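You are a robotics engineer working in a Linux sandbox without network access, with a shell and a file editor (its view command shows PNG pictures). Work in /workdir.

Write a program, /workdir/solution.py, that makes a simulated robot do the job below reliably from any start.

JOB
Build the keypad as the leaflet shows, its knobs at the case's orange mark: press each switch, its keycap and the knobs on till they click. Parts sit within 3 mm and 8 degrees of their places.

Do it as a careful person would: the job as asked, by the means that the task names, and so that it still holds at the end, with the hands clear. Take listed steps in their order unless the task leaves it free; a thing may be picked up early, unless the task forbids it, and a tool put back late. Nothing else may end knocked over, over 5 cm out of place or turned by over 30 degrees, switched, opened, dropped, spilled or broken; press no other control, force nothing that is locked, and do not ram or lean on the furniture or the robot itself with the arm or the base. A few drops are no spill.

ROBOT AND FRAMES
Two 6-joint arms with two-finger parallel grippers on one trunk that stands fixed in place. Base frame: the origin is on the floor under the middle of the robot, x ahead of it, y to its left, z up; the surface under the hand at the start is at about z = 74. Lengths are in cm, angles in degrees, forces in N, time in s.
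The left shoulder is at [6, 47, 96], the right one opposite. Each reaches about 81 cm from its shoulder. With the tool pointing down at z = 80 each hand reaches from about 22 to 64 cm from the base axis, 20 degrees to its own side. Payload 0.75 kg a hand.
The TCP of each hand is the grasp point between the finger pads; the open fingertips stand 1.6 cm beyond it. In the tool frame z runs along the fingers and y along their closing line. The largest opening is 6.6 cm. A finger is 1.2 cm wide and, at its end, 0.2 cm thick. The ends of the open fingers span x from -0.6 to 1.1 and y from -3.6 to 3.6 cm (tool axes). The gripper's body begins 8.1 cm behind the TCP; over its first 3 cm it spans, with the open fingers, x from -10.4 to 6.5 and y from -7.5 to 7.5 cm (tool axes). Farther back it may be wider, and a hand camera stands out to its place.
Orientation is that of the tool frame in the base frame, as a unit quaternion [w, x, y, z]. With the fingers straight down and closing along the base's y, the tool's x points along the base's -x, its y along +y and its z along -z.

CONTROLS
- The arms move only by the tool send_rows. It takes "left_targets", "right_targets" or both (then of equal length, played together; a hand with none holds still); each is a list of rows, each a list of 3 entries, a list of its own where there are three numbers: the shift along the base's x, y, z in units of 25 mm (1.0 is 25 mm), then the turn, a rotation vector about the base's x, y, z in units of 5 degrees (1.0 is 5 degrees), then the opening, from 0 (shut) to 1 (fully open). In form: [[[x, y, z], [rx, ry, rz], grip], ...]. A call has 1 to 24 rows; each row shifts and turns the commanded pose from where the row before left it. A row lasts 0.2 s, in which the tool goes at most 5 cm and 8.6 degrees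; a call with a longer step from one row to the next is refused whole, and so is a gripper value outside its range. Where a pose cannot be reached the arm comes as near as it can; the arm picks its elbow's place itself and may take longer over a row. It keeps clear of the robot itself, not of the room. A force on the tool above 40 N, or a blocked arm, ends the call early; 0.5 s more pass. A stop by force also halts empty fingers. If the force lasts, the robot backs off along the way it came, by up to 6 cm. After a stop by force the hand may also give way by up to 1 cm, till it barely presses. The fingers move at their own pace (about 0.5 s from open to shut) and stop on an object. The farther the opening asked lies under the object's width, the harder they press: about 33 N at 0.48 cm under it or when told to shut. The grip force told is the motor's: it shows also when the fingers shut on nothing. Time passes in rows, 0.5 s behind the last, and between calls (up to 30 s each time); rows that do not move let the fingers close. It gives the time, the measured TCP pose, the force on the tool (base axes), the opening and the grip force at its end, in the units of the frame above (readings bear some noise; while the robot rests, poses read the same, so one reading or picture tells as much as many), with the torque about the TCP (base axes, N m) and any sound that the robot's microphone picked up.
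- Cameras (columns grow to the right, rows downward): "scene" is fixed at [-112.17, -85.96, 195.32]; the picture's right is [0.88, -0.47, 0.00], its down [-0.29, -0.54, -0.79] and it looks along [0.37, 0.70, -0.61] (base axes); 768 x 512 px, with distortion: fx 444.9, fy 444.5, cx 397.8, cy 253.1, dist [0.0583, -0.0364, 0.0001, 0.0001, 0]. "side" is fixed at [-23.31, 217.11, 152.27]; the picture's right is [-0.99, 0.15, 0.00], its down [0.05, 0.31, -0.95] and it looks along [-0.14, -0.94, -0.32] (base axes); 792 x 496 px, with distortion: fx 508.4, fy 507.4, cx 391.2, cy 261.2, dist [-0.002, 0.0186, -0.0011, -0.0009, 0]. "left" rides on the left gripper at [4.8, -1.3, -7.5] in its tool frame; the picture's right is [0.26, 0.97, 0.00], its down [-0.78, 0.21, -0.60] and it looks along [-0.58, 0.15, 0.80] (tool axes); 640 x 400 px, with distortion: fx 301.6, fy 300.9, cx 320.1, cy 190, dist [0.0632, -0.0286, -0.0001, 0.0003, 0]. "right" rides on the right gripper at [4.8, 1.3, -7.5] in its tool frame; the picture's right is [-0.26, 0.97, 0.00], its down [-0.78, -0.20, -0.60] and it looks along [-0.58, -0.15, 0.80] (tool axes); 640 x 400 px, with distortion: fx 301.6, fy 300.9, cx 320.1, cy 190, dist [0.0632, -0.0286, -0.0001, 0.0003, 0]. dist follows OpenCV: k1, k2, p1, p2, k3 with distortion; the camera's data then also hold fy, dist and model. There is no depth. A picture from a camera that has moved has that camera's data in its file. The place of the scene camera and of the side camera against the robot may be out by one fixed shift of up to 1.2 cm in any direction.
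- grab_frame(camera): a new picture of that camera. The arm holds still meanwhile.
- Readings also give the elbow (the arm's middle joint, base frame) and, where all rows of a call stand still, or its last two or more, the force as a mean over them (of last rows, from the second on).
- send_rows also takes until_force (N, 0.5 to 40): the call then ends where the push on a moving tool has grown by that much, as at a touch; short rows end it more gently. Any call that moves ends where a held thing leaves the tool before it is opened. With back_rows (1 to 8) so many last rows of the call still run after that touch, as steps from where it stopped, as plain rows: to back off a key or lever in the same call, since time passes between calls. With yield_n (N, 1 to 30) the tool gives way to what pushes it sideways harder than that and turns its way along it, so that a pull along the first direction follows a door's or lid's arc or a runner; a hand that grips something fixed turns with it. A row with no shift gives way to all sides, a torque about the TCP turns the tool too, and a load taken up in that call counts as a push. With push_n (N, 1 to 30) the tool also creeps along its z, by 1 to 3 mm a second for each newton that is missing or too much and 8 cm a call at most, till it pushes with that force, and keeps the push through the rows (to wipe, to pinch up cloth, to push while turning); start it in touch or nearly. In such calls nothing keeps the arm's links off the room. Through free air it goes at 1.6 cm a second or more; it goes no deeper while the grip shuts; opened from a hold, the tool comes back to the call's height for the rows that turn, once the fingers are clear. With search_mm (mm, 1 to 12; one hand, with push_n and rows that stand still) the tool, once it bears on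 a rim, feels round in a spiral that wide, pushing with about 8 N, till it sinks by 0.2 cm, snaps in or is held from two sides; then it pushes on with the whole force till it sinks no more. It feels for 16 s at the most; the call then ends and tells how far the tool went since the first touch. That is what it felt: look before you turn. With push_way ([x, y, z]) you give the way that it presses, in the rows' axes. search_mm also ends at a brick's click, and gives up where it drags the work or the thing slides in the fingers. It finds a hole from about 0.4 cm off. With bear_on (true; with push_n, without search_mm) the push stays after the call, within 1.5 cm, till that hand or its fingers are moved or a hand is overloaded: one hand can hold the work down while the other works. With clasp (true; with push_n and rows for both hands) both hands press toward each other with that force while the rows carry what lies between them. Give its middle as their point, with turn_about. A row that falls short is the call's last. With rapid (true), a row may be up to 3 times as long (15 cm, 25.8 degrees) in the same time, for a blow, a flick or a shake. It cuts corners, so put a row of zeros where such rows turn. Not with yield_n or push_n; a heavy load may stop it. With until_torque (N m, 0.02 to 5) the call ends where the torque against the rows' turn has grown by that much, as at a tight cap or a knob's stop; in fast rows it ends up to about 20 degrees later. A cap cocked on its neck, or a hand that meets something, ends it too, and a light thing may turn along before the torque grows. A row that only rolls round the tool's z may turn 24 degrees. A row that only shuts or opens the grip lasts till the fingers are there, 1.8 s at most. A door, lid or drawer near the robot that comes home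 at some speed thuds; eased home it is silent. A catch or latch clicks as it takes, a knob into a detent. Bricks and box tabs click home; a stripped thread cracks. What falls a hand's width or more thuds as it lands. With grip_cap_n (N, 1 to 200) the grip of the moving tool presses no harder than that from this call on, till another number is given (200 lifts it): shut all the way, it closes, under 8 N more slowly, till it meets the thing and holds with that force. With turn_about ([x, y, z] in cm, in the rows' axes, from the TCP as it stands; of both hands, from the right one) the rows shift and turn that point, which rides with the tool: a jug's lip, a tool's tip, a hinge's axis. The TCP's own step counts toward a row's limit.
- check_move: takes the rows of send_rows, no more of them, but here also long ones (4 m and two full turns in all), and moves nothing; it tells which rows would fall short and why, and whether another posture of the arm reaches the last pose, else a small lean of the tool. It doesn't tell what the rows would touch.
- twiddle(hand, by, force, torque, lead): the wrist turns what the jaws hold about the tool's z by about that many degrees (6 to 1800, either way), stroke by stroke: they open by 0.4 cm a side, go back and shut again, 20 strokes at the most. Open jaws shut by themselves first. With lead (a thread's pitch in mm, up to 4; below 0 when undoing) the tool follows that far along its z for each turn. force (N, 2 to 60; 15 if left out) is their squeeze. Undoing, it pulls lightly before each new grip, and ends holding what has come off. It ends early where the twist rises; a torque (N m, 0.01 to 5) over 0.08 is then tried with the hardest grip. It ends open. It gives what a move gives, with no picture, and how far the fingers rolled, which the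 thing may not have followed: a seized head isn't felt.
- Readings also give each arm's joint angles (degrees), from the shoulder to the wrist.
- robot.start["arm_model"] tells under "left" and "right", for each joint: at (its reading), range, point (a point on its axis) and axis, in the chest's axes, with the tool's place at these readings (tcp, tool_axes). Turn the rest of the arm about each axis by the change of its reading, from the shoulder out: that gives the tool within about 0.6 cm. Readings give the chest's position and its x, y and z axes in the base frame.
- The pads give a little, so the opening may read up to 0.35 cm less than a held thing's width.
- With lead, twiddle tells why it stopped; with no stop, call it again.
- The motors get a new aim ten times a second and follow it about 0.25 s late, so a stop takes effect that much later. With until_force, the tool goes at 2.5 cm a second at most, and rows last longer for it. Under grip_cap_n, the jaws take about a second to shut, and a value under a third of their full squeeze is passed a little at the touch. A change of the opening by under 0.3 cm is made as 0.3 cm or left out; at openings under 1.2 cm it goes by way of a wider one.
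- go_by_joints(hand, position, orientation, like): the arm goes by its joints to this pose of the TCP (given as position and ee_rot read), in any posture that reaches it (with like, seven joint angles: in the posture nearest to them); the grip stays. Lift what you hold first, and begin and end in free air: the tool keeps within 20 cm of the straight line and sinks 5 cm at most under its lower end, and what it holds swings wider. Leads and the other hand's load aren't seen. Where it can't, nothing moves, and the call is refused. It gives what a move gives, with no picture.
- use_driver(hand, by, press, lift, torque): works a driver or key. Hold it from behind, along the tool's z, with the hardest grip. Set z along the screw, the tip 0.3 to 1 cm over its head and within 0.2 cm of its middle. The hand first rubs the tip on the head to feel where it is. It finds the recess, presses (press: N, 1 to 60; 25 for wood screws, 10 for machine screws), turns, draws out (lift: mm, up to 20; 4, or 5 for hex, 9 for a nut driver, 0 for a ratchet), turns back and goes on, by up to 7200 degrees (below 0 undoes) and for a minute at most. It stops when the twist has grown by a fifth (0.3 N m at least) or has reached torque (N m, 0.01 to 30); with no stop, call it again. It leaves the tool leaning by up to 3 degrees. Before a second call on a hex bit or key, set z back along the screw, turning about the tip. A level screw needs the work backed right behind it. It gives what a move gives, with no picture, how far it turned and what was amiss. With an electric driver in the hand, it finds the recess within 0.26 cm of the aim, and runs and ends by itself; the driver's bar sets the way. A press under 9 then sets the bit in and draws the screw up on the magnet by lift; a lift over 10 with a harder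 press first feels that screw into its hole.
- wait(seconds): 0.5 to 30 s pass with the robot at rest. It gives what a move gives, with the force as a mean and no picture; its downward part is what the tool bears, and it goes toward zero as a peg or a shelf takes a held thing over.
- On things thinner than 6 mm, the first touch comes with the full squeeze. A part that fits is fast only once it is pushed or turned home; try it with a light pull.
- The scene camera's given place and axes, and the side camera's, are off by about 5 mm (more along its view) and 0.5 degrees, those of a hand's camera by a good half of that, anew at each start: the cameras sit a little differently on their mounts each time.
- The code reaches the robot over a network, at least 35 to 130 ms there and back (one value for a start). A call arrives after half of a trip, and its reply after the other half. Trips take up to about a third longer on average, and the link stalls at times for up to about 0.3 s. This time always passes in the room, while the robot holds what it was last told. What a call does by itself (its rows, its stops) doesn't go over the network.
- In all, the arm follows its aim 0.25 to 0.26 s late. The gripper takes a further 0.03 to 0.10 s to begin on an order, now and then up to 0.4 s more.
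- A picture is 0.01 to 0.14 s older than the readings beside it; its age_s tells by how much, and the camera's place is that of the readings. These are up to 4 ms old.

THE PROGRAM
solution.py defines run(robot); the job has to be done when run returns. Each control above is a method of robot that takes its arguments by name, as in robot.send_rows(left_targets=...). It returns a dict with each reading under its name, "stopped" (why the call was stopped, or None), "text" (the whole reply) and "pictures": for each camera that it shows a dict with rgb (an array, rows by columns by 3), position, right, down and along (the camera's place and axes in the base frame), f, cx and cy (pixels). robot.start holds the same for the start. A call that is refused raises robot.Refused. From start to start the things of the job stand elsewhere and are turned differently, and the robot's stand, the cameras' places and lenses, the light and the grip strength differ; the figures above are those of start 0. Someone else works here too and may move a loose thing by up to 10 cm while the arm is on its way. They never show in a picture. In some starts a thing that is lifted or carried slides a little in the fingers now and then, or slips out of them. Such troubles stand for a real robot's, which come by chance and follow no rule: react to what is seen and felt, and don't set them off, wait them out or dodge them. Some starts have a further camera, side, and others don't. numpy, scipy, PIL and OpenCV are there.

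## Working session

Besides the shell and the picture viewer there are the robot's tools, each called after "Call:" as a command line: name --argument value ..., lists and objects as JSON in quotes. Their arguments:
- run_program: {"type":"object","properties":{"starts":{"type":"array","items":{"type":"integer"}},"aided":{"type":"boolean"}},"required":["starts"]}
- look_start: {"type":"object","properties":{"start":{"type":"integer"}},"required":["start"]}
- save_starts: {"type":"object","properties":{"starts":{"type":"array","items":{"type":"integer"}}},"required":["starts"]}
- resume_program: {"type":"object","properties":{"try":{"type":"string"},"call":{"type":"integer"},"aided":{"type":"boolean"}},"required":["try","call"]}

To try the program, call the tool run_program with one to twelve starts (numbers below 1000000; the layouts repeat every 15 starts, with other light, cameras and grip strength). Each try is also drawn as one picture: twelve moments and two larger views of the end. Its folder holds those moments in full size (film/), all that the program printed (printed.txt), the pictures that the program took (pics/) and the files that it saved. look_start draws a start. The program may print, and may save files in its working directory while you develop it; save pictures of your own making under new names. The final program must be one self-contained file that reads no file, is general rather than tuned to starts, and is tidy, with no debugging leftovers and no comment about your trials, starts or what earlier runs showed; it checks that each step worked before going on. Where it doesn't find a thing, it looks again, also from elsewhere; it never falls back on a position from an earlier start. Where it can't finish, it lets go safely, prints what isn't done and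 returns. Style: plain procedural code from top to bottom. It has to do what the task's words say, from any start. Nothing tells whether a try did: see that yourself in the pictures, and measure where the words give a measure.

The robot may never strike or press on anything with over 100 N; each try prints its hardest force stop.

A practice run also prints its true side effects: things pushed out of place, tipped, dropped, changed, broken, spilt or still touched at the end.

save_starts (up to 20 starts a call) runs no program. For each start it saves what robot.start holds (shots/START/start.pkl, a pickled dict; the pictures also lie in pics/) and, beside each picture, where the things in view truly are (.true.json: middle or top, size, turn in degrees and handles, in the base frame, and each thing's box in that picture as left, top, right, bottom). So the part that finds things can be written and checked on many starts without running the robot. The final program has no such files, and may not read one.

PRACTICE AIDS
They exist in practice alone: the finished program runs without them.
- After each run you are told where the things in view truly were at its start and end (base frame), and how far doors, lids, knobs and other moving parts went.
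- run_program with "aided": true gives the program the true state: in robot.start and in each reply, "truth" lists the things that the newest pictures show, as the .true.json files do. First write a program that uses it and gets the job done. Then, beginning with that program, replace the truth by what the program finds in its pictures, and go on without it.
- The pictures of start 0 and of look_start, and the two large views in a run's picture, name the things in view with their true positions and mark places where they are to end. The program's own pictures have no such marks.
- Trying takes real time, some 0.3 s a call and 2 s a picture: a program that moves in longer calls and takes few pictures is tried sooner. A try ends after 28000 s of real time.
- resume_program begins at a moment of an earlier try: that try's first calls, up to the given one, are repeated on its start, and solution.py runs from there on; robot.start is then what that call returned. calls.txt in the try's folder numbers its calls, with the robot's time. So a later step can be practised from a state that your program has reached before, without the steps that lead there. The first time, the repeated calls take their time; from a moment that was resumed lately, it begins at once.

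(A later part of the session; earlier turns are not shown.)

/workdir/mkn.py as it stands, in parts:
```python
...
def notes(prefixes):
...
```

```bash
cd /workdir && cat p5.py; python nt.py 052_start133/ '.' 165 182; tail -20 runs/052_start133/printed.txt | cut -c1-200
```

```text
# ---------------------------------------------------------------- planning grips
# A grip is the pose of the hand in the frame of the thing; the fingers close along the thing's y.

LEANS = range(-33, 46, 3)    # any farther, and the gripper's body comes too near the table
WIDTHS = {"case": 6.2, "board": 4.0, "plate": 4.0, "switch": 1.5, "cap": 1.75, "knob": 1.98}
GRIP_HEIGHTS = {"case": 0.3, "board": -0.12, "plate": -0.05, "switch": 0.7, "cap": 0.25, "knob": 0.5}
GRIP_PLACES = {"case": (0, 4, -4, 8, -8), "board": (0, 4, -4), "plate": (0, 4, -4)}
ASKEW = {"switch": (0, 8, -8), "cap": (0, 8, -8, 18, -18, 30, -30), "knob": range(0, 90, 15)}
SEAT_HEIGHTS = {"case": 0.0, "board": PAD_TOP, "plate": BOARD_TOP, "switch": BOARD_TOP,
                "cap": BOARD_TOP + 1.2, "knob": BOARD_TOP + 0.7}


def list_things():
    """The things of the job, in the leaflet's order."""
    entries = [(kind, kind, None, 0.0) for kind in ("case", "board", "plate")]
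    entries += [(f"{colour} {kind}", kind, colour, x) for kind in ("switch", "cap") for colour, x in KEY_X.items()]
    entries += [(f"{which} knob", "knob", "yellow", x) for which, x in zip(("inner", "outer"), SHAFT_X)]
    THINGS.clear()
    for name, kind, colour, x in entries:
        THINGS[name] = {"name": name, "kind": kind, "colour": colour, "seat": frame([x, 0, SEAT_HEIGHTS[kind]]),
                        "pose": None, "origin": None, "sought": False, "built": False, "done": False}


def seat_of(thing):
    return THINGS["case"]["pose"] @ thing["seat"]


def strain(hand, poses):
    """What it costs to come down to these poses: nothing if the hand is upright and far from the arm's limits,
    and endlessly much beyond them. A pose like one that has just failed costs more."""
    margin = np.min([leeway(hand, stop) for stop in (above(hover(poses)), raised(poses, 6), raised(poses, -1))], 0)
    lean = degrees(np.arctan2(-poses[..., 2, 0], -poses[..., 2, 2]))
    # With the camera underneath, a leaning hand sees its load from the side and judges it less well.
    costs = 6 * np.exp(-np.maximum(margin, 0) / 2.5) + np.maximum(lean / 17, -lean / 24) ** 2
    for x in (-10.9, 6) if THINGS["plate"]["built"] else ():
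        body = (poses @ [x, 0, -9.7, 1])[..., :3]
        costs += 10 * np.maximum(KEYPAD_TOP + 0.5 - body[..., 2], 0) * (gap_from(THINGS["case"], body) < 4)
    for setback in HANDS[hand]["setbacks"]:
        away = poses - setback
        costs += 2 * (norm(away[..., :2, 3], axis=-1) < 7) * (norm(away[..., :3, :3], axis=(-2, -1)) < 0.6)
    return np.where((margin > 0) & (lean > LEANS[0] - 1) & (lean < LEANS[-1] + 1), costs, np.inf)


def crowding(thing, poses):
    """What it costs that other things stand where the fingers go, for a thing that is taken at each of these poses."""
    sides = np.array([[x, y * (WIDTHS[thing["kind"]] / 2 + 0.8), 0.7] for x in (-0.7, 0.7) for y in (-1, 1)])
    points = np.array([apply(pose, sides) for pose in poses])
    others = [other for other in loose_things() if other is not thing]
    others += [dict(part, pose=seat_of(part)) for part in THINGS.values() if part["built"] and part["kind"] in SMALL]
    others += ROBOT["fixtures"] if foot_of(thing, thing["pose"]) < TABLE + 0.4 else []
    return sum((30 * np.maximum(0.8 - gap_from(other, points).min(1), 0) for other in others), np.zeros(len(poses)))


def pick_options(hand, thing, anyhow=False):
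    """The grips that the hand can take, each with the best of the poses that the thing may be taken to have, and with
    its cost. A small part that lies level may be taken by any side, and askew: the fingers turn it square."""
    kind = thing["kind"]
    tilt = round(tilt_of(thing["pose"])) if kind in SMALL else 0
    rolls = (0, 8, -8) if kind == "switch" and not tilt else (0,)
    ways = list(itertools.product(GRIP_PLACES.get(kind, (0,)), rolls, (0, 180), LEANS))
    grips = np.array([frame([x, 0, 0], radians([roll, -tilt, 0])) @ pointing_down([0, 0, 0], yaw, lean)
                      for x, roll, yaw, lean in ways])
    grips[:, 2, 3] = MIDDLES[kind] if is_tipped(thing) else GRIP_HEIGHTS[kind] + 0.5 * abs(grips[:, 2, 0])
    sides = range(0, 360, 10) if anyhow else range(0, 360, 90) if kind in SMALL and tilt % 180 == 0 else (0,)
    turns = list(itertools.product(sides, (0, 10, -10) if tilt % 180 else ASKEW.get(kind, (0,))))
    middle = apply(thing["pose"], [0, 0, MIDDLES.get(kind, 0)])
    poses = np.array([level(middle, side + askew) @ frame(-middle) @ thing["pose"] for side, askew in turns])
    costs = crowding(thing, poses) + [abs(askew) / (300 if kind == "knob" else 3) for _, askew in turns]
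    costs = costs[:, None] + [3 * abs(x) + abs(roll) / 2 for x, roll, _, _ in ways]
    costs += strain(hand, poses[:, None] @ grips)
    possible = np.isfinite(costs).any(0)
    possible[0] = True    # there is always an option, if only at an endless cost
    return grips[possible], poses[costs.argmin(0)][possible], costs.min(0)[possible]


def lies_awkwardly(thing):
    """Whether a small part can hardly be gripped square where it lies, so that it is better taken anyhow."""
    square, anyhow = (min(pick_options(hand, thing, way)[2].min() for hand in SIDE) for way in (False, True))
    return square > anyhow + 14


def carry_costs(hand, options, targets):
    """For each target pose and each grip: the cost of bringing the thing there."""
    grips, _, costs = options
    batches = np.array_split(targets, 1 + len(targets) // 100)
    return costs + np.concatenate([strain(hand, batch[:, None] @ grips) for batch in batches])


def plan_carry(thing, targets, extra=0.0, anyhow=False):
    """The cheapest way to bring a thing to one of these poses: cost, hand, grip, the thing's pose and the target."""
    plans = []
    for hand in SIDE:
        grips, poses, _ = options = pick_options(hand, thing, anyhow)
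        costs = carry_costs(hand, options, targets) + np.reshape(extra, (-1, 1))
        target, grip = np.unravel_index(costs.argmin(), costs.shape)
        plans.append((costs.min(), hand, grips[grip], poses[grip], targets[target]))
    return min(plans, key=lambda plan: plan[0])


def slide_poses(start, moves, share):
    """Where a thing is after a share of each of these moves: x and y in cm, and a turn in degrees."""
    poses = np.tile(start, (len(moves), 1, 1))
    poses[:, :3, :3] = Rotation.from_euler("z", share * moves[:, 2:], degrees=True).as_matrix() @ start[:3, :3]
    poses[:, :2, 3] += share * moves[:, :2]
    return poses


def best_slide(ways, costs):
    """Of these ways for the case, the cheapest that a hand can follow throughout: cost, hand, grip and its number."""
    best = (np.inf, None, None, 0)
    for hand in SIDE:
        for grip, _, effort in zip(*pick_options(hand, THINGS["case"])):
            rivals = np.flatnonzero(costs + effort < best[0])
            totals = costs[rivals] + effort + strain(hand, ways[rivals, -1] @ grip)
            rivals, totals = rivals[totals < best[0]], totals[totals < best[0]]
            totals[(leeway(hand, ways[rivals, 1:] @ grip) < 1).any(1)] = np.inf
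            if np.isfinite(totals).any():
                best = (totals.min(), hand, grip, rivals[totals.argmin()])
    return best


def plan_case():
    """Chooses where to slide the case so that the hands can build well. Gives what that gains, the hand, the grip,
    the move (x, y and turn), the points that the case sweeps, and the caps and knobs that lie in its way."""
    case = THINGS["case"]
    start = level(case["pose"][:3, 3], yaw_of(case["pose"]))
    moves = np.array([[0, 0, 0]] + [[x - start[0, 3], y - start[1, 3], turn] for x in np.arange(27, 49, 1.5)
                                    for y in range(-8, 16, 2) for turn in range(-96, 97, 12)])
    rim = np.array([[x, y, 0, 1] for x in range(-10, 11, 2) for y in (-3.1, 0, 3.1)])
    stages = np.stack([slide_poses(start, moves, share) for share in np.linspace(0, 1, 13)], 1)
    swept = np.einsum("nsij,kj->nski", stages, rim)[..., :3]
    to_edge = swept[..., 0].min(2) - BENCH[0, 0]
    costs = np.where(to_edge.min(1) > -1, 4 * np.maximum(1 - to_edge[:, -1], 0) ** 2, np.inf)
    parts, in_way = [thing for thing in loose_things() if thing is not case], []
    for part in parts:
        gaps = gap_from(part, swept).min(2) - 1.2 * (part["kind"] == "switch")
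        nearness = np.where(gaps.min(1) < min(1.2, gaps[0, 0] - 0.2), np.inf, 4 * np.maximum(3.5 - gaps[:, -1], 0) ** 2)
        in_way.append((nearness > 12) & (part["kind"] in ("cap", "knob")))
        costs += np.where(in_way[-1], 12, nearness)
    free = np.isfinite(costs)
    for part in parts:
        own = [carry_costs(hand, pick_options(hand, part), stages[free, -1] @ part["seat"]).min(1) for hand in SIDE]
        costs[free] += np.minimum(np.min(own, 0), 16 if part["kind"] in ("cap", "knob") else 60)
    cost, hand, grip, move = best_slide(stages, costs)
    return (min(costs[0], 999) - cost, hand, grip, moves[move], swept[move].reshape(-1, 3),
            [part for part, blocks in zip(parts, in_way) if blocks[move]])


def free_places(thing, swept=()):
    """Places on the table where a small part can be put, clear of the other things, their stands and these points."""
    taken = ROBOT["stands"] + list(swept)
    places = np.array([[x, y, TABLE] for x in range(27, 52, 3) for y in range(-30, 31, 3)])
    places = [place for place in places[room_at(places, thing) > 4]
              if all(norm((points - place)[:, :2], axis=1).min() > 5.5 for points in taken)]
    if not places:
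        raise Trouble(f"there is no free place for the {thing['name']}")
    return places


def lying(thing, place, yaw, tilt):
    """The pose of a small part that touches the table at this place."""
    pose = tilted(thing, place, yaw, tilt)
    return raised(pose, TABLE - foot_of(thing, pose))


def plan_aside(thing, seat, swept=()):
    """The cheapest way to bring a small part to a free place, and from there to its seat."""
    places = free_places(thing, swept)
    onward = [plan_carry(dict(thing, pose=lying(thing, place, 0, 0)), seat[None])[0] for place in places]
    targets = np.array([lying(thing, place, yaw, 0) for place in places for yaw in range(0, 360, 30)])
    return plan_carry(thing, targets, np.repeat(onward, 12) + 0.02 * norm((targets - thing["pose"])[:, :2, 3], axis=1))


def plan_righting(thing):
    """The best way to lay a tipped part down nearer to upright. From 30 degrees it drops onto its foot by itself;
    where one move can't turn it that far, it is laid so that the next one can."""
    targets, extra = [], []
    for place, yaw in itertools.product(free_places(thing), range(0, 360, 30)):
        middle = place + [0, 0, 0.8]
        takes = np.array([pointing_down(middle, yaw + 180, 42), pointing_down(middle, yaw, -30)])
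        onward = min(min(strain(hand, takes).min() for hand in SIDE), 35)
        for tilt in (10, 20, 30, 80, 95, 110, 140, 170):
            targets.append(lying(thing, place, yaw, tilt))
            unfinished = (tilt / 12) ** 2 if tilt < 45 else onward + (50 if tilt < 125 else 100)
            extra.append(unfinished + 0.02 * norm(place - thing["pose"][:3, 3]))
    return plan_carry(thing, np.array(targets), extra, lies_awkwardly(thing))


def plan_press(top):
    """The hand that presses best on this place, its pose in the place's frame, and the point of it that touches."""
    plans = []
    for hand, yaw, lean in itertools.product(SIDE, range(0, 360, 30), range(-24, 25, 6)):
        corner = np.array([0.4 * np.sign(lean), 0, 0])
        spot = pointing_down([0, 0, 0], yaw, lean) @ frame(-corner)
        way = inv(HANDS[hand]["aim"]) @ top @ spot
        cost = strain(hand, raised(top @ spot, -2)) + (lean / 8) ** 2
        plans.append((cost + 0.02 * norm(way[:3, 3]) + 0.5 * norm(turn_of(way)), hand, spot, corner))
    return min(plans, key=lambda plan: plan[0])[1:]


#165 c639 descend right 1 miss=[0.29 0.14 0.23]
#166 c645 descend right 2 miss=[0.07 0.07 0.09]
#167 c647 grip purple switch width=1.45 lean=-18.00
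#168 c649 held purple switch n=55 sup=0.95 d=[0.07 -0.02 0.00 1.76 -1.43 0.38] tilt=2.02
#169 c655 held purple switch n=59 sup=0.95 d=[-0.05 0.01 0.01 -0.28 0.01 -0.07] tilt=0.37
#170 c655 fit case True n=317 sup=0.95 moved=[0.04 0.01 -0.04] yaw=-0.27 tilt=0.11
#171 c660 descend right 0 miss=[-0.02 -0.04 -0.10]
#172 c661 sunk 1 at=[-0.20 -0.02 0.47] f=[0.80 -0.40 10.00]
#173 c668 fit case True n=497 sup=0.93 moved=[-0.04 0.00 -0.01] yaw=0.30 tilt=0.09
#174 c668 home purple switch n=82 sup=0.85 d=[-0.01 -0.04 0.00 -0.01 0.02 0.77] far=0.05
#175 c674 fit case True n=459 sup=0.94 moved=[-0.01 -0.03 0.04] yaw=-0.19 tilt=0.08
#176 c679 descend right 0 miss=[-0.00 0.07 -0.00]
#177 c688 pressed purple switch [] f=[-2.60 -6.60 30.90] at=[0.08 0.02 0.10]
#178 c694 fit case True n=455 sup=0.95 moved=[0.01 0.01 0.01] yaw=-0.08 tilt=0.09
#179 c694 home purple switch n=88 sup=0.85 d=[0.02 -0.02 -0.00 0.01 0.01 1.45] far=0.05
#180 c697 fit case True n=453 sup=0.95 moved=[0.02 0.01 -0.01] yaw=0.00 tilt=0.09
#181 c702 descend right 0 miss=[-0.03 0.04 0.04]
A step failed: dropped cap
A step failed: dropped cap
A step failed: dropped cap
A step failed: dropped knob
Not built in: purple switch, purple cap
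{'dropped cap': 3, 'dropped knob': 1} 452
```

```bash
cd /workdir && ls runs/052_start133/ | head -20; python nt.py 052_start133/ 'sunk|pressed|begin' 0 176; cat ms.py | head -30
```

```text
calls.txt
film
film.png
log.pkl
pics
printed.txt
solution.py
#0 c2 begin board 
#36 c152 sunk 2 at=[0.08 0.02 0.22] f=[0.20 0.60 10.90]
#38 c166 begin plate 
#48 c205 sunk 2 at=[-0.01 -0.01 0.06] f=[1.50 -2.50 8.50]
#50 c219 begin red switch 
#60 c254 sunk 2 at=[-0.16 0.07 0.33] f=[0.60 1.20 11.70]
#66 c276 pressed red switch [snap] f=[-1.70 3.50 17.30] at=[0.14 0.05 -0.03]
#69 c282 begin yellow switch 
#78 c311 sunk 2 at=[-0.17 -0.09 0.34] f=[0.60 -0.30 11.00]
#83 c338 pressed yellow switch [] f=[-3.50 4.20 33.50] at=[0.08 0.12 0.20]
#88 c360 pressed yellow switch [] f=[-3.50 4.70 31.30] at=[0.01 0.17 0.19]
#93 c382 pressed yellow switch [] f=[-8.90 12.00 29.50] at=[0.05 0.02 0.17]
#98 c404 pressed yellow switch [] f=[-3.80 5.90 30.70] at=[0.03 0.07 0.17]
#103 c426 pressed yellow switch [] f=[-9.20 12.30 31.20] at=[0.02 0.04 0.19]
#108 c448 pressed yellow switch [] f=[-8.30 10.60 28.50] at=[0.03 0.08 0.17]
#113 c469 pressed yellow switch [] f=[-12.40 16.00 25.00] at=[0.01 0.10 0.18]
#119 c488 pressed yellow switch [snap] f=[-0.40 0.50 21.70] at=[0.07 0.05 -0.02]
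#122 c494 begin green switch 
#132 c529 sunk 2 at=[-0.09 0.11 0.30] f=[0.80 2.10 11.30]
#138 c551 pressed green switch [snap] f=[-5.70 -10.60 18.10] at=[-0.04 -0.02 -0.03]
#141 c557 begin blue switch 
#152 c595 sunk 1 at=[0.06 0.02 0.30] f=[-3.50 -5.90 8.80]
#158 c617 pressed blue switch [snap] f=[-2.60 -5.60 16.00] at=[-0.08 0.06 -0.08]
#161 c623 begin purple switch 
#172 c661 sunk 1 at=[-0.20 -0.02 0.47] f=[0.80 -0.40 10.00]
# python ms.py box cols width RUN:id,id ... : overlays from several runs
import sys,lg,cv2
from dv import zoom,tile
box=eval(sys.argv[1]) or (0,0,640,400); cols=int(sys.argv[2]); W=int(sys.argv[3]); ims=[]
for a in sys.argv[4:]:
  r,ids=a.split(':'); d,P=lg.load(r.replace('_','_start')+'/' if 'start' not in r else r)
  for i in eval('['+ids+']'):
    x=d['notes'][int(i)]
    if i!=int(i): pic,u=[p for p in P if p['i']>=x['n']][0]['pic'],[]
    else: pic,u=x['k'].get('show') or ([p for p in P if p['i']<x['n']][-1]['pic'],[])
    im=zoom(pic['rgb'],box,W/cols/(box[2]-box[0]),pts=[(u,(0,255,0))] if len(u) else [],gamma=.75,ticks=False); cv2.putText(im,r+' %g '%i+' '.join(map(str,x['a'][:2])),(4,16),0,.5,(0,255,255)); ims.append(im)
tile(ims,cols)
```

```bash
cd /workdir && cat t65.py; cat t66.py; cat nt.py; cat ev.py
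```

```text
from off import *
import copy
for run in [f[5:] for p in sys.argv[1:] for f in sorted(glob.glob(f'runs/{p}*/'))]:
    d=pickle.load(open('runs/'+run+'log.pkl','rb')); N=d['notes']; L=d['log']; bad=None
    for i,n in enumerate(N):
        if n['a'][0]!='sunk': continue
        H,T=copy.deepcopy(n['state']); HANDS.update(H); THINGS.update(T)
        h=[h for h in H if H[h]['held']][0]; th=H[h]['held']; g=H[h]['grip']
        if th['kind']!='switch' or 'fit_in' not in L[n['n']-1]['tag']: continue
        if n['k']['at'][2]<.36 and bad!=th['name']: continue
        bad=th['name']; S=seat_of(th); k=n['n']-1
        while L[k]['tag'][2]!='descend': k-=1
        out=[]
        for e in L[k:n['n']]:
            ROBOT['reply']=e['r']; P=inv(S)@hand_pose(h)@inv(g); out.append(P[:3,3])
        ROBOT['reply']=L[k]['r']; P=inv(S)@hand_pose(h)@inv(g)
        print(run[4:-1],h[0],th['name'][:3],'ln',round(degrees(np.arctan2(-g[2,0],-g[2,2]))),'rl',round(degrees(np.arcsin(g[2,1]))),'gz',g[2,3].round(2),degrees(read_joints(h))[3:].round(),degrees(turn_of(P)).round(1),out[0],out[1],out[-1])
from off import *
import copy
R=[]
for run in [f[5:] for p in sys.argv[1:] for f in sorted(glob.glob(f'runs/{p}*/'))]:
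    d=pickle.load(open('runs/'+run+'log.pkl','rb')); N=d['notes']; L=d['log']
    for i,n in enumerate(N):
        if n['a'][0]!='grip' or 'switch' not in n['a'][1] or N[i+1]['a'][0]!='held': continue
        H,T=copy.deepcopy(N[i+1]['state']); HANDS.update(H); THINGS.update(T)
        h=[h for h in H if H[h]['held']][0]; th=H[h]['held']; g0=H[h]['grip']; g1=N[i+2]['state'][0][h]['grip']
        j=next(j for j in range(i,len(N)) if N[j]['a'][0] in('sunk','TROUBLE'))
        if N[j]['a'][0]!='sunk' or 'fit_in' not in L[N[j]['n']-1]['tag']: continue
        g2=N[j]['state'][0][h]['grip']; lean=n['k']['lean']; zs=[]
        for e in L[n['n']-3:n['n']]: ROBOT['reply']=e['r']; zs.append((inv(th['origin'])@hand_pose(h))[2,3])
        J=degrees(read_joints(h)); plan=.7+.5*abs(np.sin(radians(lean)))
        R.append((int(run[9:-1]),lean,J[1],J[2],plan,zs[0],zs[2],g1[2,3],g2[2,3],g0[0,3],g1[0,3],g2[0,3],degrees(np.arcsin(g2[2,1])),N[j]['k']['at'][2],th['origin'][2,3]-74))
R=np.array(R); np.save('/tmp/gz.npy',R)
print('start lean upper elbow plan z_desc z_closed z_fit1 z_fit2 x0 x1 x2 roll height base')
print(R[R[:,8]-R[:,4]<-.33])
for a,b in((-40,-20),(-20,-10),(-10,10),(10,20),(20,50)):
    m=(R[:,1]>=a)&(R[:,1]<b); D=R[m,5:9]-R[m,4:5]; print(a,b,m.sum(),D.mean(0),D.std(0),R[m,9:12].mean(0),np.percentile(R[m,13],[10,30,50,70,90]))
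# python nt.py RUN [regex] [from] [to] : print notes
import sys,re,numpy as np,lg
np.set_printoptions(precision=2,suppress=True,linewidth=200)
def fm(v):
    if isinstance(v,(float,np.floating)): return '%.2f'%v
    if isinstance(v,(list,tuple,np.ndarray)): return '['+' '.join(fm(x) for x in v)+']'
    return str(v)
TN=lambda n:{'case':'keypad case','board':'keypad board','plate':'switch plate'}.get(n) or ('brass knob' if 'knob' in n else n.replace(' switch',' key switch').replace(' cap',' keycap'))
def rel(d,n,name):
    c=None;ts=[]
    for e in d['log'][:n]:
        tr=e['r'].get('truth') or []
        c=next((t for t in tr if t['name']=='keypad case'),c); ts=[t for t in tr if t['name']==TN(name)] or ts
    if not c: return ''
    o='case '+fm(c['centre'][:2])+' %d '%c['yaw']
    for t in ts:
        z=(complex(*t['centre'][:2])-complex(*c['centre'][:2]))*np.exp(-1j*np.radians(c['yaw'])); o+=fm([z.real,z.imag,*t['foot_top_z']])+' yaw %d tilt %d '%((t['yaw']-c['yaw']+180)%360-180,t['tilt'])
    return o
def line(d,i):
    x=d['notes'][i]; s='#%d c%d '%(i,x['n'])+' '.join(map(fm,x['a']))+' '+' '.join(k+'='+fm(v) for k,v in x['k'].items() if k!='show' and fm(v))
    return s+(rel(d,x['n'],x['a'][1]) if x['a'][0]=='truth' else '')
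if __name__=='__main__':
    d,P=lg.load(sys.argv[1]); A=sys.argv[2:]+[None]*3
    for i in range(len(d['notes']))[int(A[1] or 0):int(A[2]) if A[2] else None]:
        s=line(d,i)
        if re.search(A[0] or '',s): print(s)
# python ev.py PREFIX... : events and troubles of runs
import sys,mkn,numpy as np
from nt import line
for name,d in mkn.notes(sys.argv[1:]):
    cur=''; out=[]
    for i,x in enumerate(d['notes']):
        a=x['a']
        if a[0]=='begin': cur=a[1]
        if a[0]=='TROUBLE': out.append('#%d %s: T %s'%(i,cur,a[1][:50]))
        if a[0]=='EVENT' and (a[3] or a[2]!='snap'): out.append('#%d %s: %s %s %s'%(i,cur,a[1],a[2] or '',(a[3] or '').split(':')[-1][:28]))
        if a[0]=='held':
            v=x['k']['d']
            if np.abs(v[:3]).max()>.2 or abs(v[4])>3: out.append('#%d %s held %s'%(i,a[1],np.round(v,1)))
    T=d['notes'][-1]['state'][1]
    print(name,'t=%d'%d['notes'][-1]['t'],'last:',cur,'|',' | '.join(out[:int(__import__('os').environ.get('N',8))]))
```

```bash
cd /workdir && cat mkn.py; cat > t73.py <<'E'
import sys,mkn,numpy as np
np.set_printoptions(precision=2,suppress=True,linewidth=200)
tot=0;first=0;S=[]
for name,d in mkn.notes(sys.argv[1:]):
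    N=d['notes']; seq={}; sunk=None
    for i,x in enumerate(N):
        a=x['a']
        if a[0]=='sunk': sunk=x['k']['at']
        if a[0]=='pressed': seq.setdefault(a[1],[sunk]).append((i,bool(a[2]),x['k']['f'],x['k']['at']))
    for n,s in seq.items():
        tot+=1; first+=s[1][1]
        if s[1][1]: S.append(np.r_[s[0],s[1][2],s[1][3]])
        if len(s)>2 or not s[1][1]: print(name,n,'sunk',s[0],'n',len(s)-1,'ok',s[-1][1],'#',s[1][0],s[1][2],s[1][3],'->',s[-1][2],s[-1][3])
print(tot,first); S=np.array(S); print(np.percentile(S,[1,10,50,90,99],axis=0))
E
python t73.py 043 044 045 046 047 048 049 050 051 052
```

```text
# caches notes (no pictures) of runs
import glob,pickle,os
def notes(prefixes):
    for r in prefixes:
        for f in sorted(glob.glob(f'runs/{r}*/')):
            c=f'/tmp/notes_{f[5:-1]}.pkl'
            if not os.path.exists(c):
                if not os.path.exists(f+'log.pkl'): continue
                d=pickle.load(open(f+'log.pkl','rb'))
                for x in d['notes']: x['k'].pop('show',None)
                for e in d['log']: e['r'].pop('pictures',None)
                d['start'].pop('pictures',None); pickle.dump(d,open(c,'wb'))
            yield f[5:-1],pickle.load(open(c,'rb'))
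043_start62 yellow switch sunk [-0.02  0.01  0.05] n 2 ok True # 126 [3.2, 5.6, 36.3] [-0.03 -0.33 -0.09] -> [-8.3, -13.0, 18.2] [ 0.05 -0.09 -0.12]
043_start67 red switch sunk [-0.2  -0.13  0.15] n 5 ok True # 78 [-12.9, 16.2, 28.1] [-0.06 -0.04 -0.01] -> [-9.1, 10.7, 12.3] [ 0.05 -0.06 -0.21]
043_start68 green switch sunk [-0.1   0.04  0.12] n 1 ok False # 156 [-8.3, 12.8, 29.1] [ 0.17  0.08 -0.06] -> [-8.3, 12.8, 29.1] [ 0.17  0.08 -0.06]
045_start82 red switch sunk [ 0.26 -0.1   0.31] n 2 ok True # 79 [-6.2, 10.9, 28.8] [-0.24 -0.01  0.16] -> [-3.1, 2.7, 18.9] [-0.23 -0.03 -0.03]
047_start62 red switch sunk [-0.05  0.09  0.36] n 1 ok False # 80 [-8.7, -10.8, 29.7] [ 0.04 -0.2   0.  ] -> [-8.7, -10.8, 29.7] [ 0.04 -0.2   0.  ]
048_start124 green switch sunk [ 0.   -0.04  0.13] n 1 ok False # 153 [-2.9, -6.3, 34.4] [-0.03  0.19 -0.07] -> [-2.9, -6.3, 34.4] [-0.03  0.19 -0.07]
049_start124 red switch sunk [-0.03  0.05  0.35] n 2 ok True # 85 [-4.4, -9.5, 29.5] [-0.02  0.38  0.  ] -> [-5.3, -9.9, 19.8] [ 0.    0.14 -0.03]
049_start130 blue switch sunk [-0.01 -0.05  0.37] n 2 ok True # 122 [-10.3, -16.4, 26.5] [-0.03 -0.32 -0.02] -> [1.4, 2.1, 24.5] [-0.06 -0.12 -0.1 ]
049_start132 red switch sunk [-0.06  0.05  0.26] n 1 ok False # 79 [-1.1, -1.6, 32.3] [-0.02  0.3   0.05] -> [-1.1, -1.6, 32.3] [-0.02  0.3   0.05]
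049_start132 green switch sunk [-0.01 -0.02  0.23] n 2 ok True # 111 [-3.7, -5.4, 31.3] [-0.01  0.41 -0.07] -> [2.3, 4.3, 19.3] [ 0.01  0.1  -0.09]
051_start120 green switch sunk [-0.05  0.08  0.39] n 2 ok True # 210 [3.0, 8.4, 32.2] [-0.    0.34 -0.  ] -> [-5.5, -9.8, 15.2] [ 0.02  0.04 -0.07]
051_start134 red switch sunk [-0.01  0.21  0.35] n 4 ok True # 88 [-4.3, -6.9, 31.0] [ 0.03 -0.14 -0.03] -> [-6.8, -8.8, 14.9] [ 0.06 -0.03 -0.23]
052_start133 yellow switch sunk [-0.17 -0.09  0.34] n 8 ok True # 83 [-3.5, 4.2, 33.5] [0.08 0.12 0.2 ] -> [-0.4, 0.5, 21.7] [ 0.07  0.05 -0.02]
052_start133 purple switch sunk [-0.2  -0.02  0.47] n 17 ok False # 177 [-2.6, -6.6, 30.9] [0.08 0.02 0.1 ] -> [-7.3, -15.4, 28.0] [-0.02 -0.03  0.09]
052_start150 green switch sunk [-0.01  0.02  0.1 ] n 2 ok True # 202 [-9.2, -18.8, 26.4] [ 0.    0.26 -0.01] -> [-6.8, -13.7, 25.3] [ 0.05  0.12 -0.07]
052_start150 blue switch sunk [ 0.04  0.06 -0.04] n 2 ok True # 258 [-9.0, -12.6, 28.7] [ 0.    0.31 -0.06] -> [-7.8, -12.1, 21.9] [ 0.04  0.15 -0.13]
298 282
[[ -0.16  -0.13  -0.07 -12.32 -19.2   10.45  -0.17  -0.21  -0.25]
 [ -0.08  -0.06   0.05  -8.5  -13.79  14.52  -0.08  -0.1   -0.14]
 [ -0.01   0.01   0.16  -5.6   -7.35  16.8    0.     0.    -0.09]
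 [  0.06   0.08   0.35  -0.21   9.17  20.99   0.11   0.12  -0.03]
 [  0.13   0.13   0.4    3.04  13.15  28.17   0.2    0.22   0.03]]
```

```bash
cd /workdir && python ms.py "(200,60,440,260)" 3 1500 052_133:80,85,121,174,179,259
```

```text
(no output)
```

View /workdir/v/a.png

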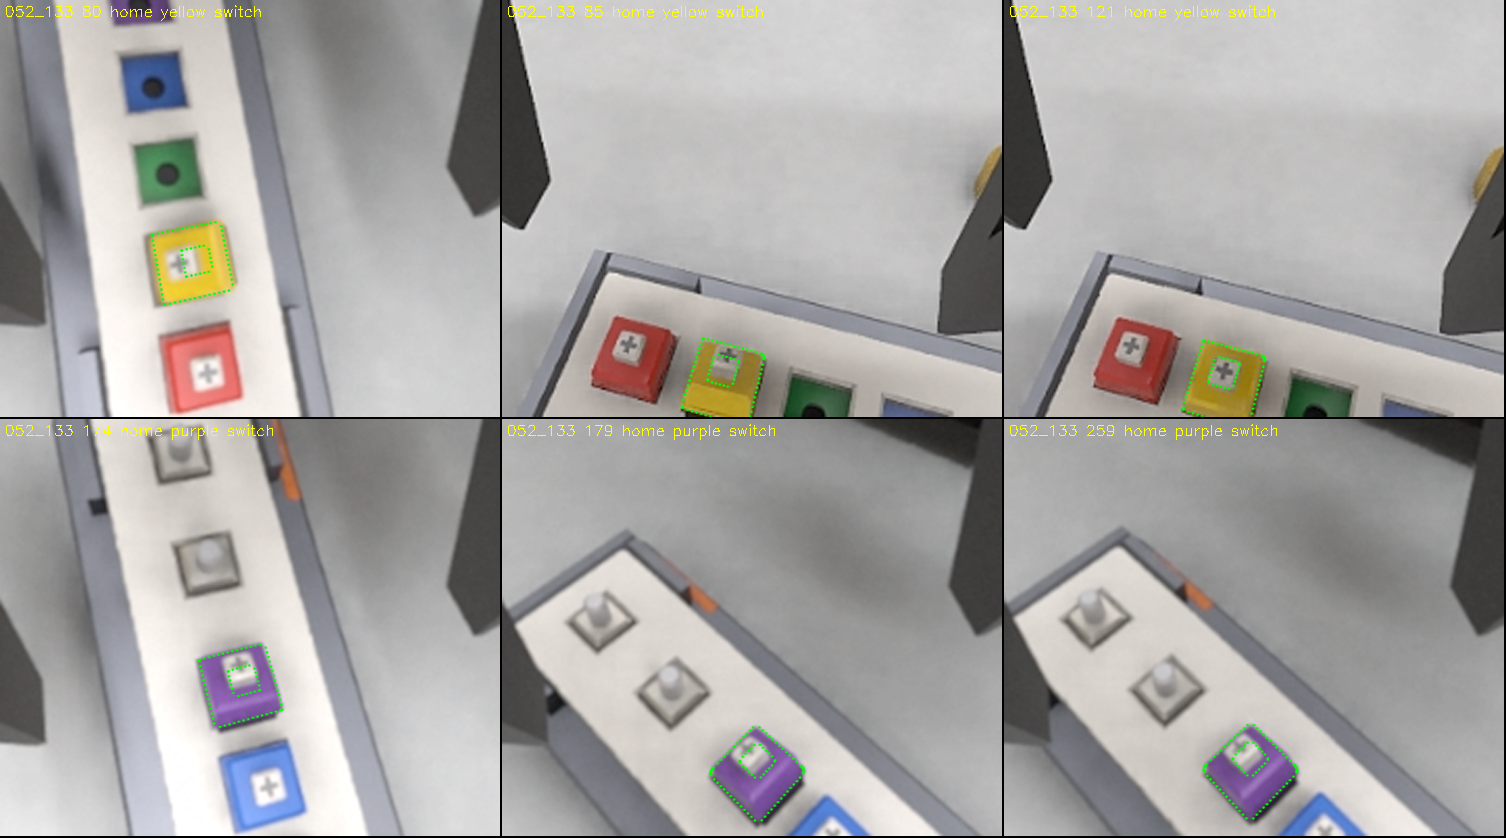

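```bash
cd /workdir && cat p4.py
```

```text
# ---------------------------------------------------------------- finding things

# Where the right hand looks over the bench from: x, y, z, yaw and lean. The left hand mirrors it.
OVERVIEWS = ((42, -26, 97, -90, -25), (48, -26, 97, -45, -25), (37, -20, 95, 15, -12), (42, -18, 92, 90, -10),
             (42, -10, 97, 135, -25), (48, -10, 97, 180, -25), (48, -36, 95, 175, -25))
# Closer views for the calibration: yaw against the arm, lean and distance.
CLOSE_VIEWS = ((140, -5, 9), (100, -15, 11), (50, 0, 8), (0, 15, 8), (-10, -20, 11), (-60, -5, 8), (-140, -20, 9))


def fit_thing(views, thing, reach=1.0):
    """Corrects a thing's pose if the views show it within reach (cm) of where it is expected."""
    kind = thing["kind"]
    start = level(thing["pose"][:3, 3], yaw_of(thing["pose"])) if kind in SMALL else thing["pose"]
    stance = inv(start) @ thing["pose"]
    contours = outline_of(thing, stance, eye=inv(thing["pose"]) @ eye_of(views[0]))
    turn = 3 if kind not in SMALL else 0.01 if kind == "knob" and abs(stance[2, 2]) > 0.9 else 15
    pose, _ = max((search(views, contours, start @ level([0, 0, 0], yaw), [reach, reach, 0, 0, 0, turn])
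                   for yaw in (0, 2 * turn, -2 * turn)), key=lambda found: found[1])
    pose, _ = search(views, contours, pose, [0.2, 0.2, 0, 0, 0, turn / 3])
    if tilt_of(pose) > 2.5:
        expected, loose = pose, [0.3, 3, 1]
    else:
        expected, loose = level(pose[:3, 3], yaw_of(pose)), [0.01] * 3 if kind in SMALL else [0.15, 0.3, 0.3]
    pose, support = refine(views, contours, pose, expected, [1, 1, *loose, turn])
    found = len(support) > 35 and support.mean() > (0.6 if kind in ("case", "knob") or is_tipped(thing) else 0.72)
    note("fit", thing["name"], found, n=len(support), sup=support.mean() if len(support) else 0, moved=(pose - start)[:3, 3], yaw=yaw_of(inv(start) @ pose), tilt=tilt_of(pose), show=(views[-1], contours, pose))
    if found:
        thing["pose"] = pose @ stance
    return found


def outline_of(thing, pose=np.eye(4), eye=None):
    """A thing's contours. Those of the case may be hidden by a part that fell on it."""
    if thing["kind"] != "case":
        return contours_of(thing, pose, eye=eye)
    fallen = [apply(inv(thing["pose"]) @ other["pose"], SOLIDS[other["kind"]][0]) for other in loose_things()
              if other["kind"] != "case" and gap_from(thing, spine_of(other, other["pose"])).min() < 1
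              and all(state["held"] is not other for state in HANDS.values())]
    return [(tone, solid, others + fallen) for tone, solid, others in keypad_contours()]


def built_solids(thing):
    return [apply(thing["seat"], solid) for solid in SOLIDS[thing["kind"]]] if thing["built"] else []


def keypad_contours():
    """The contours of the case with what is built in so far."""
    board, plate = built_solids(THINGS["board"]), built_solids(THINGS["plate"])
    if not board:
        return CONTOURS["case"]
    parts = [thing for thing in THINGS.values() if thing["built"] and thing["kind"] in SMALL]
    on_top = board[1:] + [solid for part in parts for solid in built_solids(part)[:2]]
    contours = union("dark", SOLIDS["case"], on_top + board[:1] + plate)
    if not plate:
        return contours + [(tone, solid + [0, 0, PAD_TOP], on_top + WALLS) for tone, solid, _ in CONTOURS["board"]]
    top = BOARD_TOP + PLATE_THICK
    contours += [("light", plate[0], on_top + WALLS), ("light", box(9, 2, [top]), on_top + [box(7, 3, [top])])]
    contours += [("dark", hole + [0, 0, BOARD_TOP], on_top) for hole in HOLES]
    for part in parts:
        around = [solid for other in parts if other is not part for solid in built_solids(other)[:2]] + board[1:]
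        contours += contours_of(part, part["seat"], around)
    return contours


def mosaic(views, height):
    """The bench from straight above, as it looks at this height, and the place of each pixel."""
    places = np.stack(np.meshgrid(*[np.arange(*ends, 0.25) for ends in BENCH.T], [height], indexing="ij"), -1)[:, :, 0]
    total, weights = np.full(places.shape, 1e-12), 1e-12
    for view in views:
        eye = eye_of(view)
        seen = apply(inv(eye), places)
        pixels, distance = project(view, seen.reshape(-1, 3)).reshape(*seen.shape[:2], 2), norm(seen, axis=2)
        weight = sample(view["clear"], pixels, cv2.INTER_NEAREST) * (seen[..., 2] > 0.6 * distance)
        weight = (weight * (eye[2, 3] - height) ** 6 / distance ** 8)[..., None]
        total, weights = total + weight * sample(view["image"], pixels), weights + weight
    return total / weights, places


def gap_to(solid, points):
    """How far points lie outside a solid's footprint."""
    low, high = solid.min(0)[:2], solid.max(0)[:2]
    return norm(np.maximum(np.maximum(low - points[..., :2], points[..., :2] - high), 0), axis=-1)


def gap_from(thing, points):
    flat = inv(level(thing["pose"][:3, 3], yaw_of(thing["pose"])))
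    return gap_to(apply(flat @ thing["pose"], SOLIDS[thing["kind"]][0]), apply(flat, points))


def loose_things():
    return [thing for thing in THINGS.values() if thing["pose"] is not None and not thing["built"]]


def room_at(points, but=None):
    """How far points are from the nearest thing on the bench."""
    return np.min([gap_from(thing, points) for thing in loose_things() if thing is not but]
                  + [np.full(points.shape[:-1], 99.0)], 0)


def likely_poses(views, thing, height):
    """The poses at this height whose outline the mosaic shows best: light for the plate, else dark."""
    kind = thing["kind"]
    image, places = mosaic(views, height + SOLIDS[kind][0][:, 2].max())
    image = np.minimum(image[..., 2], 1.4) if kind == "plate" else -np.clip(image.mean(2), 0.5, 0.85)
    hollow = box(8.1, 0.75, [0]) if kind == "plate" else SOLIDS["plate"][0] * THINGS["plate"]["built"]
    patch = np.stack(np.meshgrid(*[np.arange(-11, 11.1, 0.25)] * 2, [0], indexing="ij"), -1)[:, :, 0]
    yaws, scores = range(0, 180, 3), []
    for yaw in yaws:
        points = apply(level([0, 0, 0], -yaw), patch)
        gap = gap_to(SOLIDS[kind][0], points)
        inside = (gap == 0) & (gap_to(hollow, points) > 0)
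        outside = (gap < 1) & ~inside
        scores.append(cv2.filter2D(image, -1, inside / inside.sum() - outside / outside.sum()))
    best = np.max(scores, 0) * (kind == "plate" or room_at(places, THINGS["plate"]) > 1)
    for _ in range(3):
        peak = np.unravel_index(best.argmax(), best.shape)
        pose = level([*places[peak][:2], height], yaws[np.argmax(scores, 0)[peak]])
        best *= gap_from(dict(thing, pose=pose), places) > 1
        yield pose


def find_large(views, thing, pose):
    """Finds the case, the board or the plate near this pose, either way round. A part that fell may lie aslant."""
    kind, views, ends = thing["kind"], best_views(views, thing, pose), []
    spans = np.array([1.2, 1.2, 0, 0, 0, 3] if kind == "case" else [1.2, 1.2, 1, 15, 6, 3])
    for yaw in (0, 180):
        end = pose @ level([0, 0, 0], yaw)
        for scale in (1, 0.6, 0.3, 0.15):
            end, _ = search(views, outline_of(dict(thing, pose=end)), end, scale * spans, 2)
        # The mark, the squares and the holes tell one end from the other.
        ends.append(search(views, CONTOURS[kind][-1 if kind == "case" else 1:], end, [0.15, 0.15, 0, 0, 0, 0]))
    (_, worse), (pose, better) = sorted(ends, key=lambda end: end[1])
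    note("ends", kind, scores=[worse, better])
    trial = dict(thing, pose=pose)
    if better > worse + 0.1 and fit_thing(views, trial):
        thing["pose"] = trial["pose"]
    return thing["pose"] is not None


def spine_of(thing, pose):
    """Points along the length of a thing at this pose."""
    return apply(pose, [[x * SOLIDS[thing["kind"]][0][:, 0].max(), 0, 1] for x in np.linspace(-1, 1, 10)])


def sight_of(view, points):
    """How well a view shows these points."""
    seen = apply(inv(eye_of(view)), points)
    distances = norm(seen, axis=1)
    return (is_clear(view, project(view, seen)) * (seen[:, 2] > 0.6 * distances) / distances).mean()


def best_views(views, thing, pose):
    """The views that show a thing at this pose best."""
    return sorted(views, key=lambda view: -sight_of(view, spine_of(thing, pose)))[:1 if thing["kind"] in SMALL else 4]


def find_small_things(views):
    """Finds the switches on their holder, and the caps and knobs that stand on the table."""
    for mark in landmarks_in(views, 0.8):
        missing = [thing for thing in THINGS.values()
                   if thing["pose"] is None and (thing["kind"], thing["colour"]) == (mark["kind"], mark["colour"])]
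        if missing and room_at(mark["position"]) > 0.3:
            height = HOLDER_TOP if mark["kind"] == "switch" else TABLE
            trial = dict(missing[0], pose=frame([*mark["position"][:2], height]))
            nearest = sorted(mark["spots"], key=lambda spot: spot["distance"])[:3]
            if any(fit_thing([spot["view"]], trial, 0.4) for spot in nearest):
                missing[0]["pose"] = trial["pose"]


def find_holder():
    """The holder lies under the row of switches."""
    row = [thing["pose"][:2, 3] for thing in loose_things() if thing["kind"] == "switch"]
    if len(row) > 2:
        first, last = min(itertools.combinations(row, 2), key=lambda pair: abs(norm(pair[0] - pair[1]) - ROW_LENGTH))
        pose = level([*(first + last) / 2, TABLE], degrees(np.arctan2(*(last - first)[::-1])))
        ROBOT["fixtures"] = [{"kind": "holder", "pose": pose}]


def still_there(views, thing):
    """Whether the views show a thing where it was last; if not, its place is unknown from now on."""
    if thing["pose"] is not None and not fit_thing(best_views(views, thing, thing["pose"]), thing):
        thing["pose"] = None
    return thing["pose"] is not None


def find_large_things(views):
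    """Finds the board, the plate and the case in these views."""
    for name, heights in (("board", [TABLE]), ("plate", [REST_TOP, TABLE]), ("case", [TABLE])):
        thing = THINGS[name]
        if thing["built"] or still_there(views, thing):
            continue
        by_squares = [board_among(landmarks_in(views, 0.8))[1]] if name == "board" else []
        for pose in itertools.chain(by_squares, *[likely_poses(views, thing, height) for height in heights]):
            if pose is not None and find_large(views, thing, pose):
                break


def viewpoint(hand, point, yaw, lean, distance):
    """A pose from which the hand's camera sees a point between the open fingers."""
    back = distance * np.array([0.3, 0.1 * SIDE[hand], -0.95])
    return pointing_down(point, bearing(hand, point) + yaw, lean) @ frame(back)


def park(hand):
    home = pointing_down([32, -44 * SIDE[hand], 92], 0)
    if norm((hand_pose(hand) - home)[:3, 3]) > 6:
        rise(hand)
        travel(hand, home)


def take_turn(hand):
    """Clears the bench of the other hand, and brings this one up to travel. With an upright small part it sets
    off as soon as it is clear, and rises on the way."""
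    held = HANDS[hand]["held"]
    park("left" if hand == "right" else "right")
    rise(hand, CLEAR_HEIGHT if held and held["kind"] in SMALL and not is_tipped(held) else TRAVEL_HEIGHT)


def look_from(hand, pose):
    if norm((hand_pose(hand) - pose)[:2, 3]) > 2 or norm(turn_of(inv(pose) @ hand_pose(hand))) > radians(10):
        take_turn(hand)
        travel(hand, above(pose))
    elif hand_pose(hand)[2, 3] < pose[2, 3]:
        rise(hand)
    glide(hand, pose)
    return look(hand)


def overview(hand, shift=(0, 0, 0)):
    """Views over the whole bench, taken that far from the usual places where the arm allows it."""
    take_turn(hand)
    for x, y, z, yaw, lean in OVERVIEWS:
        pose = pointing_down([x, y * SIDE[hand], z], yaw * SIDE[hand], lean)
        travel(hand, frame(shift) @ pose if leeway(hand, frame(shift) @ pose) > 1 else pose)
        yield look(hand)


def close_views(point):
    """Views of a point from three sides, by the hand that has most ways to see it."""
    ways = {}
    for hand in SIDE:
        poses = np.array([viewpoint(hand, point, yaw, lean, 10)
                          for yaw in range(0, 360, 20) for lean in range(-30, 46, 15)])
        ways[hand] = poses[np.minimum(leeway(hand, poses), leeway(hand, above(poses))) > 0]
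    hand = max(ways, key=lambda hand: len(ways[hand]))
    eyes = (ways[hand] @ HANDS[hand]["camera"])[:, :3, 3]
    repeats = np.zeros(len(eyes))
    for side in (60, 180, 300) if len(eyes) else ():
        best = (norm(eyes - apply(level(point, side), [11, 0, 17]), axis=1) + repeats).argmin()
        repeats += 10 * np.maximum(8 - norm(eyes - eyes[best], axis=1), 0)
        yield look_from(hand, ways[hand][best])


def end_views(hand, pose):
    """Views from over both ends of the case, as far as the hand can shift this pose along it."""
    views = []
    for way in THINGS["case"]["pose"][:3, 0] * [[-1], [1]]:
        poses = np.array([frame(way * length) @ pose for length in (8, 6, 4, 2, 0)])
        margin = np.minimum(leeway(hand, poses), leeway(hand, above(poses)))
        views.append(look_from(hand, poses[np.minimum(margin, 0).argmax()]))
    return views


def miss_of(spot, point):
    """How far a spot's line of sight passes a point."""
    return norm(np.cross(apply(inv(eye_of(spot["view"])), point), spot["ray"]))


def pose_of(thing):
    return seat_of(thing) if thing["built"] else thing["pose"]


def stray_spots(view):
    """The spots that are left in a view once the parts with a known place are blanked out."""
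    known = [thing for thing in THINGS.values() if thing["kind"] in SMALL and thing["pose"] is not None]
    painted = dict(view, image=view["image"].copy(), clear=view["clear"].copy())
    for part in known:
        blank_out(view, inv(eye_of(view)) @ pose_of(part), SOLIDS[part["kind"]][:1])
    painted["image"][painted["clear"] > view["clear"]] = 1
    return [dict(spot, view=view) for spot in spots_in(painted, False)
            if all(miss_of(spot, apply(pose_of(part), [0, 0, 0.7])) > 1.1
                   for part in known if part["colour"] == spot["colour"])]


def is_square(point, colour):
    """Whether the board's square of this colour lies at a point. It shows through the plate, too."""
    pose = pose_of(THINGS["board"])
    return pose is not None and norm(point - apply(pose, [KEY_X[colour], 0, BOARD_THICK])) < 0.55


def crossing(origins, points):
    """Where the lines from these origins through these points meet; they may leave the height to the table."""
    ways = (points - origins) / norm(points - origins, axis=1, keepdims=True)
    across = np.eye(3) - ways[:, :, None] * ways[:, None]
    return np.linalg.solve(across.sum(0) + np.diag([0, 0, 0.02]),
                           np.einsum("nij,nj->i", across, origins) + [0, 0, 0.02 * (TABLE + 0.75)])


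def try_stance(views, thing, middle, yaw, tilt):
    """How well the views bear out that a small part lies so: in all, for each contour point, and the corrected pose."""
    trial, fits = dict(thing, pose=tilted(thing, middle, yaw, tilt)), []
    for view in views:
        contours = contours_of(trial, frame(-middle) @ trial["pose"], eye=inv(trial["pose"]) @ eye_of(view))
        pose, score = search([view], contours, frame(middle), [0.6, 0.6, 0, 0, 0, 7])
        count = len(contour_points(view, inv(eye_of(view)) @ pose, contours)[0])
        fits.append((count * (score - 0.35), score, eye_of(view)[:3, 3], pose[:3, 3], yaw_of(pose)))
    merits, scores, eyes, middles, turns = map(np.array, zip(*fits))
    return merits.sum(), scores.mean(), tilted(thing, crossing(eyes, middles), yaw + turns.mean(), tilt)


def examine(point, parts):
    """Looks closely whether one of these parts of one colour lies near a point, and which way up."""
    spots = []
    for view in close_views(point):
        near = [spot for spot in stray_spots(view) if spot["colour"] == parts[0]["colour"] and miss_of(spot, point) < 3]
        spots += sorted(near, key=lambda spot: miss_of(spot, point))[:1]
    parts = [part for part in parts if len(spots) > 1 and part["kind"] != ("cap" if is_brass(spots) else "knob")]
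    if not parts:
        return
    origins, ways = sight_lines(spots)
    views, middle = [spot["view"] for spot in spots], crossing(origins, origins + ways)
    note("square", d=apply(inv(pose_of(THINGS["board"])), middle) - [KEY_X[parts[0]["colour"]], 0, BOARD_THICK] if THINGS["board"]["pose"] is not None else 0)
    if is_square(middle, parts[0]["colour"]):
        return
    _, score, pose, part = max(((*try_stance(views, part, middle, yaw, tilt), part) for part in parts
                                for tilt in TILTS[part["kind"]] for yaw in range(0, 360 if tilt % 180 else 90, 15)),
                               key=lambda found: found[0])
    # A switch stands on its holder with its post in a hole.
    lift = min(TABLE - foot_of(part, pose), HOLDER_TOP - 0.2 * (tilt_of(pose) < 5) - foot_of(part, pose), key=abs)
    note("examined", part["name"], score, len(spots), at=pose[:3, 3], tilt=tilt_of(pose), yaw=yaw_of(pose), lift=lift, show=(views[-1], contours_of(dict(part, pose=pose), eye=inv(pose) @ eye_of(views[-1])), pose))
    # A part that leans on another fits less well; that has to do once it wasn't found elsewhere.
    if score > (0.42 if part["sought"] else 0.55):
        part["pose"] = raised(pose, lift if lift > -0.45 else 0)


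def may_be_ours(point):
    """What lies beside the bench belongs to other work, unless a part was lost close by."""
    return gap_to(BENCH, point) == 0 or any(norm(point[:2] - setback[:2, 3]) < 20
                                            for state in HANDS.values() for setback in state["setbacks"])


def look_round():
    """Checks where all loose things are, each time from other places, and seeks those that are gone."""
    ROBOT.update(rounds=ROBOT["rounds"] + 1, unsure=False)
    shift = apply(level([0, 0, 0], 137 * ROBOT["rounds"]), [min(2 * ROBOT["rounds"] - 2, 6), 0, 0])
    views = [view for hand in SIDE for view in overview(hand, shift)]
    for thing in loose_things():
        if thing["kind"] in SMALL:
            still_there(views, thing)
    find_large_things(views)
    if THINGS["case"]["pose"] is None:
        return
    landmarks = landmarks_from([spot for view in views for spot in stray_spots(view)], 2.0, 8)
    # Spots on the keypad are mostly the board's squares, so they come last.
    landmarks.sort(key=lambda mark: (gap_from(THINGS["case"], mark["position"]) < 1, -len(mark["spots"])))
    for mark in landmarks:
        missing = [thing for thing in THINGS.values() if thing["pose"] is None and thing["colour"] == mark["colour"]]
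        if missing and may_be_ours(mark["position"]):
            note("candidate", mark["colour"], len(mark["spots"]), at=mark["position"])
            examine(mark["position"], missing)
    for thing in THINGS.values():
        thing["sought"] = thing["pose"] is None
    note("found", [name for name, thing in THINGS.items() if thing["pose"] is None])


def survey():
    """Looks over the bench with both hands, calibrates them, and finds the things."""
    views = []
    for hand in ("left", "right"):
        own = list(overview(hand))
        fit_camera(hand, own)
        points = [mark["position"] for mark in landmarks_in(own, 3.0)]
        for yaw, lean, distance in CLOSE_VIEWS:
            for index, point in enumerate(points):
                pose = viewpoint(hand, np.r_[point[:2], REST_TOP + 1], yaw * SIDE[hand], lean, distance)
                if leeway(hand, pose) > 3:
                    points.append(points.pop(index))
                    travel(hand, pose)
                    own.append(look(hand))
                    break
        views += own
    calibrate([spot for view in views for spot in spots_in(view)])
    find_small_things(views)
    find_holder()
    find_large_things(views)
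    ROBOT["unsure"] = len(loose_things()) < len(THINGS)
    note("found", [name for name, thing in THINGS.items() if thing["pose"] is None])
```

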